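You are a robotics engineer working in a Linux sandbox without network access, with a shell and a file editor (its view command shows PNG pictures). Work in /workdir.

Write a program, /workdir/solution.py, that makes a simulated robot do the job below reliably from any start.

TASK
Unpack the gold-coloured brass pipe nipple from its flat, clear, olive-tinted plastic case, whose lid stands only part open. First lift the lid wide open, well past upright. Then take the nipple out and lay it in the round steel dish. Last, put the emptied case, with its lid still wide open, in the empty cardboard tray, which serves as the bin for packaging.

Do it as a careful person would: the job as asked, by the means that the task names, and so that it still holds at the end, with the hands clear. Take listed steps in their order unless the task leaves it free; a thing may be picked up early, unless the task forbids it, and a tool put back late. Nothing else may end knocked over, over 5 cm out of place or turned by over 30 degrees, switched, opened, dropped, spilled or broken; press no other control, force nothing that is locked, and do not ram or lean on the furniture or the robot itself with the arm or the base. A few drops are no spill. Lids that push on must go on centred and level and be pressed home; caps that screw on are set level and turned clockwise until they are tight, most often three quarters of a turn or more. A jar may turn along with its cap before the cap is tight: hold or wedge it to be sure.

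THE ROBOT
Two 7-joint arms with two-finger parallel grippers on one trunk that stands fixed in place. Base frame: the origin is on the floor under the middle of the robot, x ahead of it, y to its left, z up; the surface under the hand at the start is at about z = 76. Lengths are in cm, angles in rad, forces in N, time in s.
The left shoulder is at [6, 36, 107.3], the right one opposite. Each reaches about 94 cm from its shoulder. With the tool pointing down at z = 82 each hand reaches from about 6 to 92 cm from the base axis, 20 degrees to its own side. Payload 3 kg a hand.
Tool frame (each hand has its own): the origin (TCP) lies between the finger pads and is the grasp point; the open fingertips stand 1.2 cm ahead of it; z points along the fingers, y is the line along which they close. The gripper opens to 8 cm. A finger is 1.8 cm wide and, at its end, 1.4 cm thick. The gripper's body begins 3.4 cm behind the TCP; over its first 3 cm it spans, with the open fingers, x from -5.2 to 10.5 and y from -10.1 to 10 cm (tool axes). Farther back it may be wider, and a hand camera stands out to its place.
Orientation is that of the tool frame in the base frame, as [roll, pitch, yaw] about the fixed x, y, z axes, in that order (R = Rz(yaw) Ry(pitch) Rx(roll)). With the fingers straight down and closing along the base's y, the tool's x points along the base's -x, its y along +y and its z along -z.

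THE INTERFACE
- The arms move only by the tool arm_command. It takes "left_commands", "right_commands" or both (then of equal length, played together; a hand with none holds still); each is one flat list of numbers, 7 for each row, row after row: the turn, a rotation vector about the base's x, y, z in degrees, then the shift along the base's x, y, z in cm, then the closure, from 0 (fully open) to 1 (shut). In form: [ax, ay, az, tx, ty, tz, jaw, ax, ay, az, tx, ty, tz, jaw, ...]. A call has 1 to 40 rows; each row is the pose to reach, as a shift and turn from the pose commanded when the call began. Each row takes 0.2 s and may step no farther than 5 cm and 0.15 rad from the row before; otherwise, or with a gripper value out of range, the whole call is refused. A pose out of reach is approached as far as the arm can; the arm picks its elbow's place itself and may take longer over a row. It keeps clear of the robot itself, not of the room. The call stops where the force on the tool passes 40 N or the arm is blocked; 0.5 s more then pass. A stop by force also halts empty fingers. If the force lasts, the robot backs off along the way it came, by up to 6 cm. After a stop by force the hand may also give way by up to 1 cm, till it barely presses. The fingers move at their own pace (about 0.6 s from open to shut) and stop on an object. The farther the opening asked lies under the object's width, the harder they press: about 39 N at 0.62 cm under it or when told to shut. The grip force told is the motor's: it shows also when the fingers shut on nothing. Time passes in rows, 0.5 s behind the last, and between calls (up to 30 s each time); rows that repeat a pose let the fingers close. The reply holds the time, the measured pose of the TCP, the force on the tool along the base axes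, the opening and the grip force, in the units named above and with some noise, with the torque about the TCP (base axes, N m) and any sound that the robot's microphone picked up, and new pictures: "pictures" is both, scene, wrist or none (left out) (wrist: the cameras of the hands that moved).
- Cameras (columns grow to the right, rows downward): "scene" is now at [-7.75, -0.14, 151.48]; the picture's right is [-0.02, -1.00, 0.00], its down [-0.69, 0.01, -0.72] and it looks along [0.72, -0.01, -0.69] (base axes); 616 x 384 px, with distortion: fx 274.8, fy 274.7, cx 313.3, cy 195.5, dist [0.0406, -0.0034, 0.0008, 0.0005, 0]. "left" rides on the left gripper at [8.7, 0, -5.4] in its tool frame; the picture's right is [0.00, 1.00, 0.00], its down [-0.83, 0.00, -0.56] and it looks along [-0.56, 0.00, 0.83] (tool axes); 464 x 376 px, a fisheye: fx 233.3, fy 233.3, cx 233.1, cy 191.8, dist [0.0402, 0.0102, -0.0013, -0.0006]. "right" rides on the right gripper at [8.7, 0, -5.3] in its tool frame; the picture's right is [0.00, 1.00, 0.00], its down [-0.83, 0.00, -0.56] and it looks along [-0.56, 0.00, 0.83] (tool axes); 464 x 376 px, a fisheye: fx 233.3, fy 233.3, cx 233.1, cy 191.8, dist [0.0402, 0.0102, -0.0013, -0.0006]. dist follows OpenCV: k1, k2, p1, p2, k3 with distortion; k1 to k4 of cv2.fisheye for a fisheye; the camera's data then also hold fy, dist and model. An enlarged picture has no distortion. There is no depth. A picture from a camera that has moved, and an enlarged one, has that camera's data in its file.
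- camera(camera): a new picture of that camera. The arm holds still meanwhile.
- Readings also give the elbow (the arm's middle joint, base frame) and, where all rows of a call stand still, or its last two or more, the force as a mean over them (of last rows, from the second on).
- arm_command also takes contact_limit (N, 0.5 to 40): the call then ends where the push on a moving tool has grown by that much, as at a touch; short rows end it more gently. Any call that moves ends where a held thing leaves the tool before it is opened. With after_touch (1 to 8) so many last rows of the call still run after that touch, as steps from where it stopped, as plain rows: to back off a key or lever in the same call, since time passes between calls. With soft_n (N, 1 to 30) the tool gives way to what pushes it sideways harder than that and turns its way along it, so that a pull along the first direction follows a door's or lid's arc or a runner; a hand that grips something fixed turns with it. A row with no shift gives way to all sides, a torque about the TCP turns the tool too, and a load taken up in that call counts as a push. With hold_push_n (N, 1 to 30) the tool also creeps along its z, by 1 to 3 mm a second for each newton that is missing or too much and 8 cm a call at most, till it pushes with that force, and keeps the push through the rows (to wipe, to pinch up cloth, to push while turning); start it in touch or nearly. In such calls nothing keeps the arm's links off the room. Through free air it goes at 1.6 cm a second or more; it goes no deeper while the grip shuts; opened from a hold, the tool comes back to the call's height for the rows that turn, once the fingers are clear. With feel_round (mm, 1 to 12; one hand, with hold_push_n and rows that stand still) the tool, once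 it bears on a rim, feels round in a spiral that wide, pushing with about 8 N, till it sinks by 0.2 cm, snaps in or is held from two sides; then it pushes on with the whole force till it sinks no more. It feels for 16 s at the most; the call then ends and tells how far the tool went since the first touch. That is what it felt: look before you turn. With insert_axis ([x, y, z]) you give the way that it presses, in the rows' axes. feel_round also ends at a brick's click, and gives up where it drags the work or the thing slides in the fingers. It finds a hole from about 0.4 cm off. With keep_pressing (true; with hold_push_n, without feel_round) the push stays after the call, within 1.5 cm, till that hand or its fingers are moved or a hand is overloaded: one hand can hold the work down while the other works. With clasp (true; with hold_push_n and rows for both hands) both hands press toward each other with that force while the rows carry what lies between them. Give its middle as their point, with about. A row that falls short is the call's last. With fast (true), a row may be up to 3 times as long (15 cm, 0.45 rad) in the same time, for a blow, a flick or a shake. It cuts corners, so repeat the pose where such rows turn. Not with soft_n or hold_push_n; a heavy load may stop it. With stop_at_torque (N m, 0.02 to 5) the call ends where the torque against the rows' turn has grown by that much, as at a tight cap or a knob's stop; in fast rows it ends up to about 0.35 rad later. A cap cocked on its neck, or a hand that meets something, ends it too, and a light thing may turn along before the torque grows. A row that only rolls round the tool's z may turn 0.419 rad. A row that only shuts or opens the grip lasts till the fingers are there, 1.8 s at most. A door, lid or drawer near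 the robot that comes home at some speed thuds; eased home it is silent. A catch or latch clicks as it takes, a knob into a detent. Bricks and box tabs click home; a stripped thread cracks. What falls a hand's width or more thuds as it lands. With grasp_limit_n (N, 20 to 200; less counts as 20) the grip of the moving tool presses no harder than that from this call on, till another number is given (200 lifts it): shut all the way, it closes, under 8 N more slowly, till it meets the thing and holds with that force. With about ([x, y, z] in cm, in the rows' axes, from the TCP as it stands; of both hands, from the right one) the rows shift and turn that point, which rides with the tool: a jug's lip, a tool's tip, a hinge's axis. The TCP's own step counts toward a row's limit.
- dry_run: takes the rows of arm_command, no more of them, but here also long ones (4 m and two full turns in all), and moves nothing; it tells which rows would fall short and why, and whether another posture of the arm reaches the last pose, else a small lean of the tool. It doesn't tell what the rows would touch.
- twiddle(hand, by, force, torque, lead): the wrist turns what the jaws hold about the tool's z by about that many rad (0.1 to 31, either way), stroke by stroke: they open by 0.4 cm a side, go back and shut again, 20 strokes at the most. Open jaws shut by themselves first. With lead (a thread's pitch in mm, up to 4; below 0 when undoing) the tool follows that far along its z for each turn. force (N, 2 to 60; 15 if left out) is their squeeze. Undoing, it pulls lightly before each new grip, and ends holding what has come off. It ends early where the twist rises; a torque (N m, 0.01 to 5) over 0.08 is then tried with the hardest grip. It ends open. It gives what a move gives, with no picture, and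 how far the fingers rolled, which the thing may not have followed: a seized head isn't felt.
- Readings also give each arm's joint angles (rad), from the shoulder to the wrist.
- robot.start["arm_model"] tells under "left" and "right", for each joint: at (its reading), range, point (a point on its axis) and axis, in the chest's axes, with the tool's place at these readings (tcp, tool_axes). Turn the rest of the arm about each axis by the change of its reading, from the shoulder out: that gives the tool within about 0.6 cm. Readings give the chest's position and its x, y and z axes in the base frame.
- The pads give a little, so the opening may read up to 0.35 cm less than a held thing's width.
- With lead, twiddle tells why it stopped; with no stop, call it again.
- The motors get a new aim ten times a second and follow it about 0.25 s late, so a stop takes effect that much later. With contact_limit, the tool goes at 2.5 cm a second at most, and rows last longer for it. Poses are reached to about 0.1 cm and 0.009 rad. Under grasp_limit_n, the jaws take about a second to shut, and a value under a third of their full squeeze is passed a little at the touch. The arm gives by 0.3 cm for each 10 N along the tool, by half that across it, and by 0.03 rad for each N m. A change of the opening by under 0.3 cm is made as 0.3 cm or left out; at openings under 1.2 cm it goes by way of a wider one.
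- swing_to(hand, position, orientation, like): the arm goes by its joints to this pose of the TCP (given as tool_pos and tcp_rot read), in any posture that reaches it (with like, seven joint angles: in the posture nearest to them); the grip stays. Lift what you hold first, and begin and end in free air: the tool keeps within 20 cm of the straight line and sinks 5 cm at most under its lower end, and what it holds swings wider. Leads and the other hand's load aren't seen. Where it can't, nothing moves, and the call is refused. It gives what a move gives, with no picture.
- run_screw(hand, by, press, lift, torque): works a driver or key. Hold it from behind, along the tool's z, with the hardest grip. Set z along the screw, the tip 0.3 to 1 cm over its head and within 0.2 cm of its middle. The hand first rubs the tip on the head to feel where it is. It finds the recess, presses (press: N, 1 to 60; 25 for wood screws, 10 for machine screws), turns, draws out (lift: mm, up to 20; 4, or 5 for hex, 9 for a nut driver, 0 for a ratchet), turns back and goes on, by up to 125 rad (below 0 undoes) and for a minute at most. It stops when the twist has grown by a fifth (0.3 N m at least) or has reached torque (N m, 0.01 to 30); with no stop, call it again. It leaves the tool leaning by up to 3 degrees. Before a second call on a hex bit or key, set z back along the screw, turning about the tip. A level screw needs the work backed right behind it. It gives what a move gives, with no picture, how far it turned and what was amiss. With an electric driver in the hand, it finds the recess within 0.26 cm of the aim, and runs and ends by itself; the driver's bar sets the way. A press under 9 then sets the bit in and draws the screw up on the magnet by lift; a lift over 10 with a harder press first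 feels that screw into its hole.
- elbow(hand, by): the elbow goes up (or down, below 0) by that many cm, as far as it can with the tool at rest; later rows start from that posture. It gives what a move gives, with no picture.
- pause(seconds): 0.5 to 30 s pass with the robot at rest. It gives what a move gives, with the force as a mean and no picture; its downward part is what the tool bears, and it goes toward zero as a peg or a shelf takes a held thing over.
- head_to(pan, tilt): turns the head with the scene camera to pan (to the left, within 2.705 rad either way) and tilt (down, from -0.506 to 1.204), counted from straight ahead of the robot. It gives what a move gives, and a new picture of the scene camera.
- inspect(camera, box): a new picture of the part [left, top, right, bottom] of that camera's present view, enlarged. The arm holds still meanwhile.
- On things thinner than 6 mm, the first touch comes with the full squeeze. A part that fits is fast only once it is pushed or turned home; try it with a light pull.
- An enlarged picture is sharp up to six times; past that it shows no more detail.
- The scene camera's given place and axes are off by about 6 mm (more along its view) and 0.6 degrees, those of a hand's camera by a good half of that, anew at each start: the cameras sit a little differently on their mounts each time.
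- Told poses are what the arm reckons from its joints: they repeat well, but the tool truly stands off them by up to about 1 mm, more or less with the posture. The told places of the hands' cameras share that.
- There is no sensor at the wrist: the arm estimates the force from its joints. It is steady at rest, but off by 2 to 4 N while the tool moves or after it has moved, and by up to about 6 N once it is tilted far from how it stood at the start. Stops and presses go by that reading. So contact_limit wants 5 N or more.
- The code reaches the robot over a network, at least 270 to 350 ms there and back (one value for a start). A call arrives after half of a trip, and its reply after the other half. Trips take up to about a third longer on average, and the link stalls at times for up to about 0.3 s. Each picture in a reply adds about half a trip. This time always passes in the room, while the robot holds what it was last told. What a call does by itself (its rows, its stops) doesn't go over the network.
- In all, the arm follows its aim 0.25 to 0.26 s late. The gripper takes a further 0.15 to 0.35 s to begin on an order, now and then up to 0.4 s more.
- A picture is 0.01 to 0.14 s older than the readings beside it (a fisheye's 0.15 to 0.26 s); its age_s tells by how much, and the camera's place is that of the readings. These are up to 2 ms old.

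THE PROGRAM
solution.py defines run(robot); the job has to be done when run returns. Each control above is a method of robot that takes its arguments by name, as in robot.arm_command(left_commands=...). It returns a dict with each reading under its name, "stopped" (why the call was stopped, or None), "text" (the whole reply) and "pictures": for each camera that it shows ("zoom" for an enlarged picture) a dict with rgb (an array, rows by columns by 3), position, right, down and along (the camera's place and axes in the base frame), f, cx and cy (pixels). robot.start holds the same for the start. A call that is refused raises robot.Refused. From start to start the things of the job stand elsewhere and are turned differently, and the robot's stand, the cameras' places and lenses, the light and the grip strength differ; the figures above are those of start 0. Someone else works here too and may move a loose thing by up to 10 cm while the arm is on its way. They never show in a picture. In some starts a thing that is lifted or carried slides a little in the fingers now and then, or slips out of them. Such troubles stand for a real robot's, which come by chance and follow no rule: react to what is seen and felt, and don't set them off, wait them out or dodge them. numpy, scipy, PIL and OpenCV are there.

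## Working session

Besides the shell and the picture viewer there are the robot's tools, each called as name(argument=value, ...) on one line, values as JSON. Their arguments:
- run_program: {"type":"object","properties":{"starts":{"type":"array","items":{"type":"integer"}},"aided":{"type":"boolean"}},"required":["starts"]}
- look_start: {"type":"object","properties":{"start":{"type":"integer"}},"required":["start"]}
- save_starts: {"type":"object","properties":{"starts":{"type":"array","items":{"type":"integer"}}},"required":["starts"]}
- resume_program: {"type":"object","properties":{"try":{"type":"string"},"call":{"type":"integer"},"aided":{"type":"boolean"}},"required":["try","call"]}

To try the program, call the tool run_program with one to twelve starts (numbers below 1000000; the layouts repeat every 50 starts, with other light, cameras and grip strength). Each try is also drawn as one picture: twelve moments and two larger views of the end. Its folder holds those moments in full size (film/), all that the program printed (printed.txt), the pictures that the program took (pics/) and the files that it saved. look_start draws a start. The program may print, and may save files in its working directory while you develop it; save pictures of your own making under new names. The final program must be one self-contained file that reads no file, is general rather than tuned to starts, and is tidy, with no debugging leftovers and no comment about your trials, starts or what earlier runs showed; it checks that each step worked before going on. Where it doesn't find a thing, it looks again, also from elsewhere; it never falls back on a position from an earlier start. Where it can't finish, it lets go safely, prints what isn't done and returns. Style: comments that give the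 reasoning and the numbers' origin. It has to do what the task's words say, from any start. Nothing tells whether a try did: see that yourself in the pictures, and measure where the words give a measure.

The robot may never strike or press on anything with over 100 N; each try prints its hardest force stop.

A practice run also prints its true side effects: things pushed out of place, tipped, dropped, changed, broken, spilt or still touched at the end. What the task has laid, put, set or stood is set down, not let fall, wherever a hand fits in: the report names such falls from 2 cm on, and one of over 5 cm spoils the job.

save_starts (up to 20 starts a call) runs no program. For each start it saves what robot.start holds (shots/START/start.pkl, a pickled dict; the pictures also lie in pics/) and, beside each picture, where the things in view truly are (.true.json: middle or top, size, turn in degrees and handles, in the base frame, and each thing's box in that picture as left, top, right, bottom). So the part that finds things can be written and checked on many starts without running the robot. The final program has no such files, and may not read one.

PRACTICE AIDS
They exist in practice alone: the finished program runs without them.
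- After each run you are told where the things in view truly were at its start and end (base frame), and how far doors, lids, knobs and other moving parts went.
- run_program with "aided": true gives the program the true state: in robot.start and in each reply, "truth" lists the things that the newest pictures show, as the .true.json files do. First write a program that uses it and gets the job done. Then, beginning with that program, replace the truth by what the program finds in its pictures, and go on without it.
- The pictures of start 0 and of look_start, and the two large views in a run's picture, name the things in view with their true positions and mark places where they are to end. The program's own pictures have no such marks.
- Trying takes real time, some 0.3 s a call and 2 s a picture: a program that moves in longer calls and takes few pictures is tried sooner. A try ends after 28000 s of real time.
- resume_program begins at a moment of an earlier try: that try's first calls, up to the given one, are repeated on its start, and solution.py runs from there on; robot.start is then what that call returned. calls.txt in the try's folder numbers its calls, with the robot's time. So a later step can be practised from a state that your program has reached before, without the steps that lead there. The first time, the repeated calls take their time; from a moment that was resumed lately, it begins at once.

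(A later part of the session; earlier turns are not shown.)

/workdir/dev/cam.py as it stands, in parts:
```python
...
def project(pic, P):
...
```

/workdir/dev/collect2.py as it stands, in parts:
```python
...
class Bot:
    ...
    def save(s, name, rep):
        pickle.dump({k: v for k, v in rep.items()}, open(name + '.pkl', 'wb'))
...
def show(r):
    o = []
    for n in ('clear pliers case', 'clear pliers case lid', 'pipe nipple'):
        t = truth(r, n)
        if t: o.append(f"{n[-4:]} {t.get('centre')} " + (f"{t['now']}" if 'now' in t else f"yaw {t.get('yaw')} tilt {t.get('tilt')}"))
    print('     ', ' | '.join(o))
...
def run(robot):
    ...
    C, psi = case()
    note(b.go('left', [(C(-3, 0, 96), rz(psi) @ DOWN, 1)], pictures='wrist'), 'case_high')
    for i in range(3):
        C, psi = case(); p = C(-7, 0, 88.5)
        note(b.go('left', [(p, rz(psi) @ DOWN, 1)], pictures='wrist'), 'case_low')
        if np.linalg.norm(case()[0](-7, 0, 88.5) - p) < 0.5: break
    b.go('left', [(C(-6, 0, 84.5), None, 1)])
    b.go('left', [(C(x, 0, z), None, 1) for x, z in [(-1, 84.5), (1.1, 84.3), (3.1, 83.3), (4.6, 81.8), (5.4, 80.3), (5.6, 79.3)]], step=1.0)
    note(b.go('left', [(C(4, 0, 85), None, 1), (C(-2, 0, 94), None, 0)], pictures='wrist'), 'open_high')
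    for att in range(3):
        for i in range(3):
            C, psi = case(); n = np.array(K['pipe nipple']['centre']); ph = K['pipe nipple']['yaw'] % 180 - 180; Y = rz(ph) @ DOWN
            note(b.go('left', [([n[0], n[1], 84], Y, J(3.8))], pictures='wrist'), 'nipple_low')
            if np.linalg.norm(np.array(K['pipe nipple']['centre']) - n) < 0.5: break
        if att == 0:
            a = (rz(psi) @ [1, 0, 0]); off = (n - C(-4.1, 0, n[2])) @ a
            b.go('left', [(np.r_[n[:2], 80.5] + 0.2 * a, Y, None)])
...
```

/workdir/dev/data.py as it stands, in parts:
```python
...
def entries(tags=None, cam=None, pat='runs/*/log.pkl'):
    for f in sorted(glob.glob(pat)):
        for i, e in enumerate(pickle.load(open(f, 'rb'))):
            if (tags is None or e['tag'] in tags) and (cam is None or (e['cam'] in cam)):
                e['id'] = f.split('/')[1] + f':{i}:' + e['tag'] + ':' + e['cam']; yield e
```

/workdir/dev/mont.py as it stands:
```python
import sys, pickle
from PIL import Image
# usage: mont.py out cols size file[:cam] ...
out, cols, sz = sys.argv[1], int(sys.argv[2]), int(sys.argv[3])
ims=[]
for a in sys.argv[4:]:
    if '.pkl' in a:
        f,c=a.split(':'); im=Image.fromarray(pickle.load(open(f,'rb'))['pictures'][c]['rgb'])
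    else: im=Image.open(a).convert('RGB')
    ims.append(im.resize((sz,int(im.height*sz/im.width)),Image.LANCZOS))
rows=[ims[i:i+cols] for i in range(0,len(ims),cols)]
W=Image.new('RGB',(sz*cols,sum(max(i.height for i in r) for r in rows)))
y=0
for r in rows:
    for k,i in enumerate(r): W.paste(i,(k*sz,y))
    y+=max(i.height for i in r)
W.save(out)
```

View /tmp/m.png

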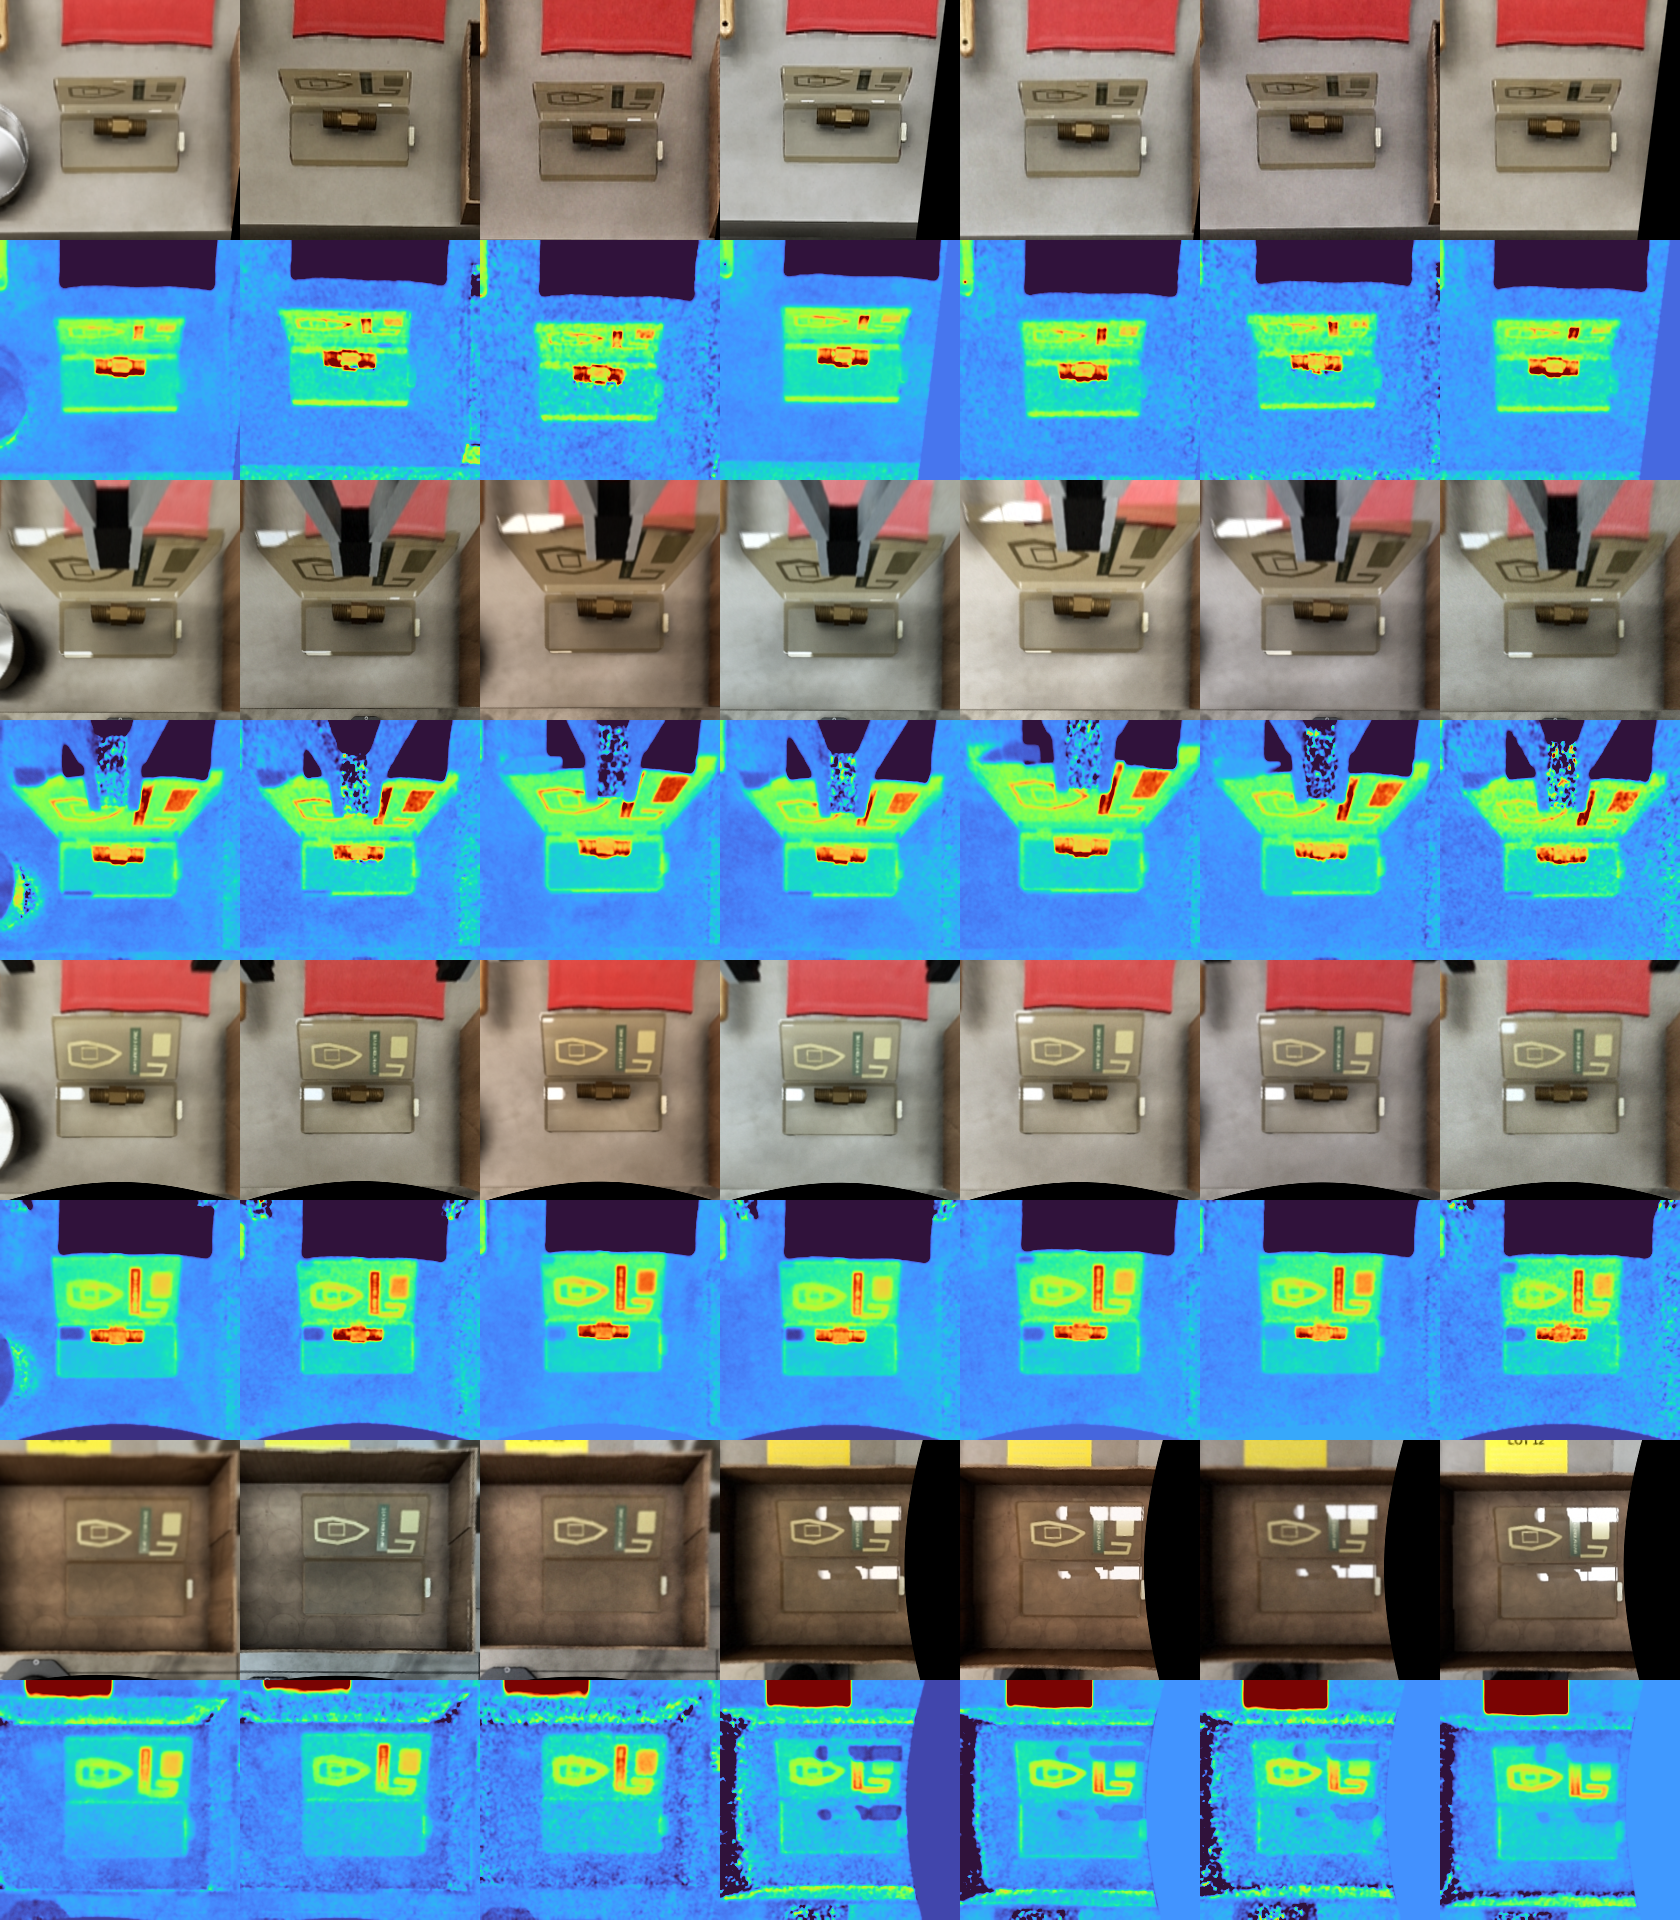

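```bash
cd /workdir; cat > /tmp/t.py <<'E'
import sys; sys.path.insert(0,'dev')
from cam import *; from data import *
from PIL import Image
def top(pic,c,half,z,n=220):
    res=2*half/n; g=(np.arange(n)-n/2+.5)*res
    P=np.stack(np.broadcast_arrays(c[0]-g[:,None],c[1]-g[None,:],z),-1)
    uv=project(pic,P).astype(np.float32)
    return cv2.remap(pic['rgb'],uv[...,0],uv[...,1],cv2.INTER_LINEAR)
rows=[]
cm=lambda x,a,b: cv2.applyColorMap(np.clip((x-a)/(b-a)*255,0,255).astype(np.uint8),cv2.COLORMAP_TURBO)[...,::-1]
def grab(tag,cam,key,half,z,idx):
    E=list(entries([tag],cam)); o=[]
    for i in idx:
        e=E[i]; t=e['truth'][key]; c=t.get('centre',t.get('top'))
        im=top(e['pic'],c,half,z)
        l=np.log(cv2.GaussianBlur(im.astype(np.float32),(0,0),1)+4); O=2*l[...,1]-l[...,0]-l[...,2]; Y=l[...,0]-l[...,2]
        if key!='pipe nipple':
            s=220/(2*half)
            if key=='dish_top': cv2.circle(im,(110,110),int(7.4*s),(255,0,0),1)
            else: cv2.rectangle(im,(int(110-16.5*s),int(110-12.5*s)),(int(110+16.5*s),int(110+12.5*s)),(0,0,255),1)
        o.append(np.vstack([im,cm(Y,-0.3,1.3)]))
    return o
r1=grab('nipple_low',['left'],'pipe nipple',9,77.4,[0,5])+grab('in_dish',['left'],'pipe nipple',9,78.6,[0,5,9])+grab('surveyL2',['zoom'],'pipe nipple',11,78.6,[0,5,9])
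r2=grab('surveyL',['zoom'],'dish_top',14,80.2,[0,5,9])+grab('over_dish',['left'],'dish_top',14,80.2,[0,5,9])+grab('over_dish',['scene'],'dish_top',14,80.2,[0,5])
r3=grab('surveyR',['zoom'],'sold tray_top',26,81.5,[0,5])+grab('over_tray',['right'],'sold tray_top',26,81.5,[0,6,9])+grab('over_tray',['scene'],'sold tray_top',26,81.5,[0,7])+grab('in_tray',['right'],'sold tray_top',26,81.5,[0])
Image.fromarray(np.vstack([np.hstack(r) for r in (r1,r2,r3)])).save('/tmp/m.png')
E
python /tmp/t.py
```

```text
(no output)
```

View /tmp/m.png

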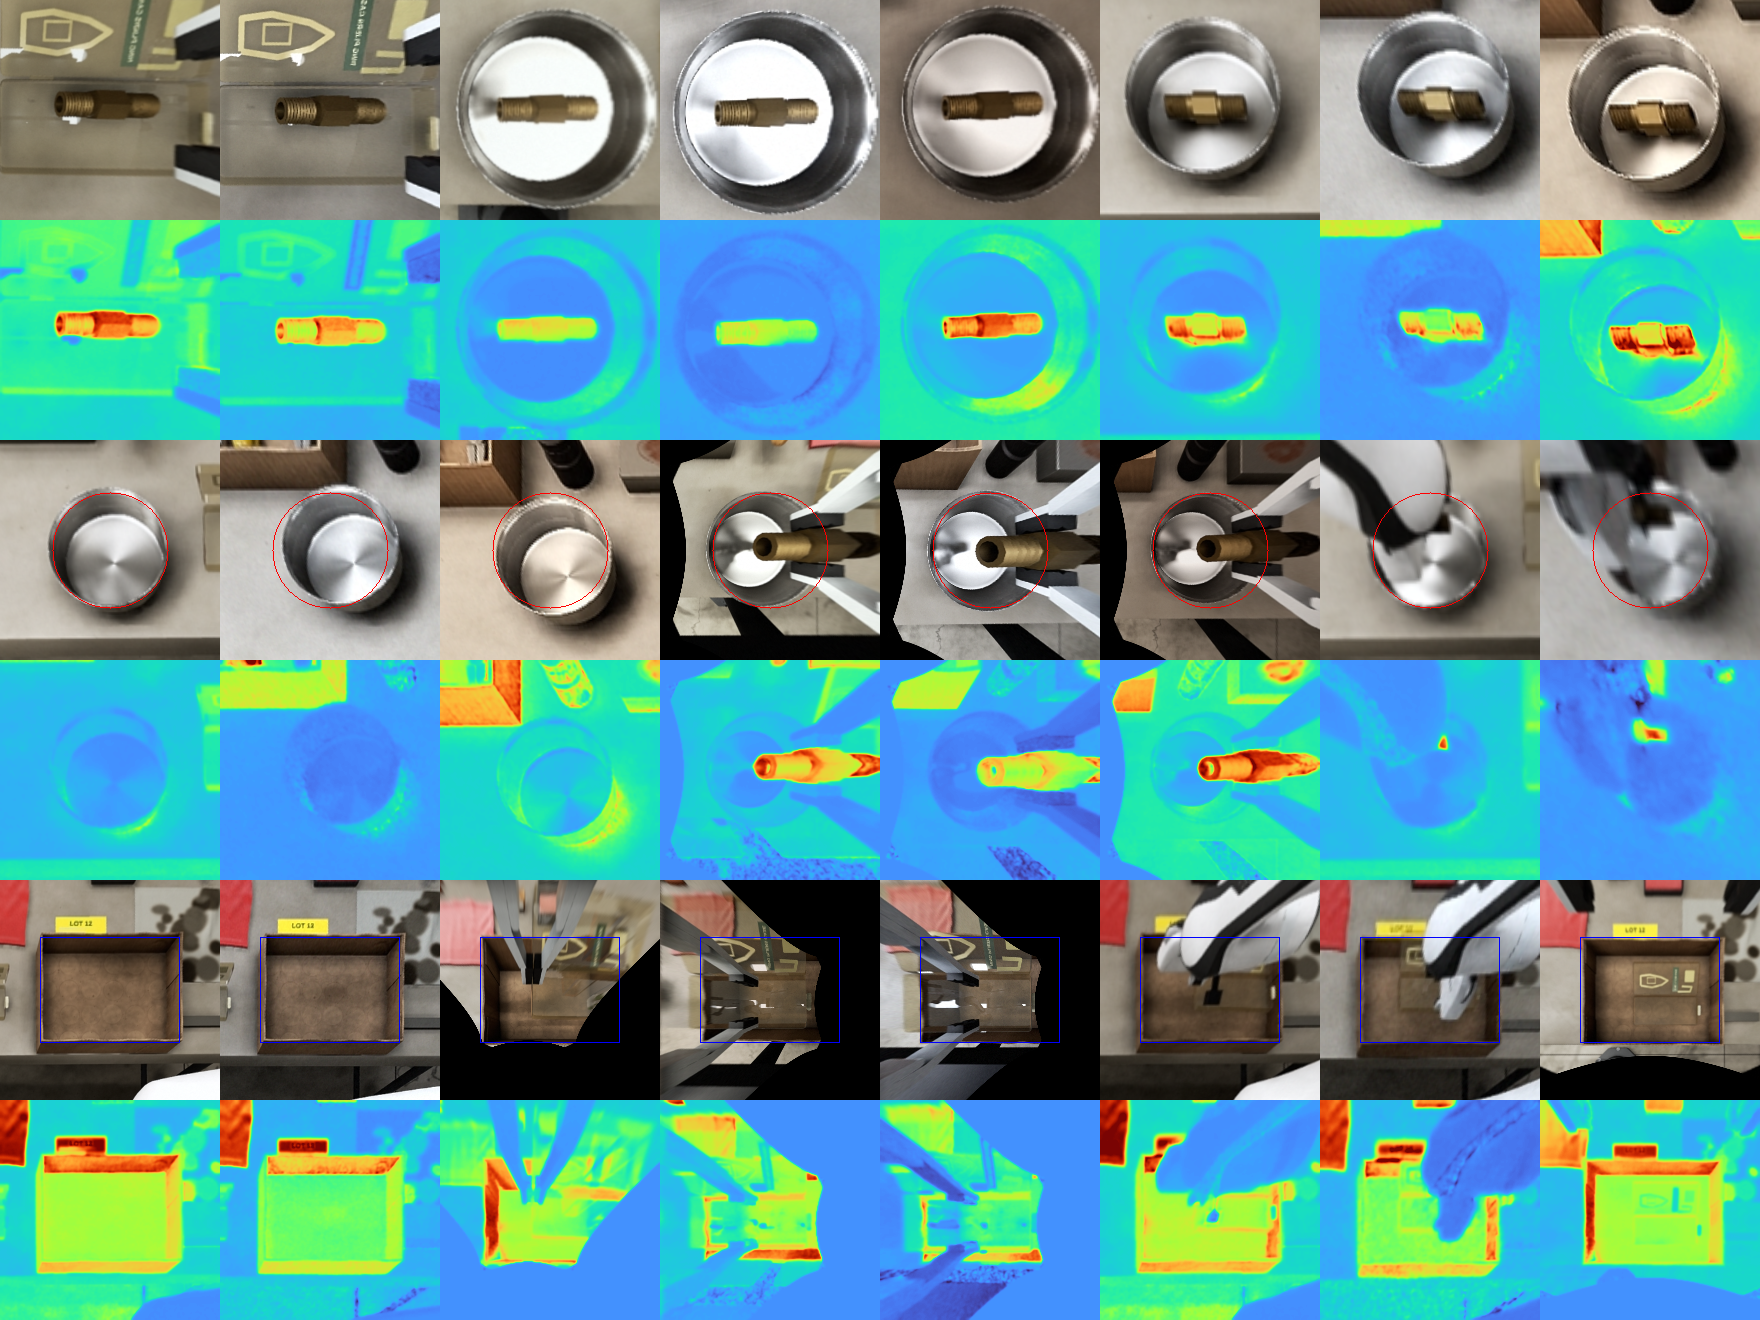

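```bash
cd /workdir; cat > /tmp/t.py <<'E'
import sys; sys.path.insert(0,'dev')
from cam import *; from data import *
from PIL import Image
def plane(pic,o,e1,e2,r1,r2,res):
    a=np.arange(*r1,res); b=np.arange(*r2,res)
    P=o+a[:,None,None]*e1+b[None,:,None]*e2
    uv=project(pic,P).astype(np.float32)
    return cv2.remap(pic['rgb'],uv[...,0],uv[...,1],cv2.INTER_CUBIC).astype(np.float32)
def grid(im,r1,r2,res,st=1):
    im=np.clip(im,0,255).astype(np.uint8).copy()
    for v in range(int(r1[0])+1,int(r1[1]),st):
        y=int((v-r1[0])/res); cv2.line(im,(0,y),(12,y),(0,0,255),1); cv2.putText(im,str(v),(14,y+4),0,.35,(0,0,255))
    for v in range(int(r2[0])+1,int(r2[1]),st):
        x=int((v-r2[0])/res); cv2.line(im,(x,0),(x,12),(0,0,255),1); cv2.putText(im,str(v),(x-6,24),0,.35,(0,0,255))
    return im
X,Yv,Z=np.eye(3)
A=[];B=[]
for e in entries(['open_high']):
    L=e['truth']['clear pliers case lid']; t=np.radians(L['now']); u=np.array([-np.cos(t),0,np.sin(t)]); n=np.array([np.sin(t),0,np.cos(t)])
    A.append(plane(e['pic'],np.array(L['pivot'])+0.85*n,u,Yv,(-1,10),(-11,11),0.03)); B.append(plane(e['pic'],np.array(L['pivot'])-0.4*Z,X,Yv,(-10,1),(-11,11),0.03))
Image.fromarray(np.vstack([grid(np.median(B,0),(-10,1),(-11,11),0.03),grid(np.median(A,0),(-1,10),(-11,11),0.03)])).save('/tmp/o0.png')
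A=[plane(e['pic'],np.array(e['truth']['sold tray_top']['top'])*[1,1,0]+76.4*Z,X,Yv,(-18,18),(-22,22),0.06) for e in list(entries(['in_tray']))[:5]]
B=[plane(e['pic'],np.array(e['truth']['sold tray_top']['top'])*[1,1,0]+81.4*Z,X,Yv,(-18,18),(-22,22),0.06) for e in list(entries(['in_tray']))[:5]]
Image.fromarray(grid(np.median(A,0)*1.4,(-18,18),(-22,22),0.06,2)).save('/tmp/o1.png'); Image.fromarray(grid(np.median(B,0)*1.4,(-18,18),(-22,22),0.06,2)).save('/tmp/o2.png')
A=[plane(e['pic'],np.array(e['truth']['dish_top']['top'])*[1,1,0]+76.5*Z,X,Yv,(-10,10),(-12,12),0.033) for e in list(entries(['in_dish']))]
Image.fromarray(grid(np.median(A,0),(-10,10),(-12,12),0.033)).save('/tmp/o3.png')
E
python /tmp/t.py; python dev/mont.py /tmp/m.png 2 733 /tmp/o0.png /tmp/o3.png /tmp/o1.png /tmp/o2.png
```

```text
(no output)
```

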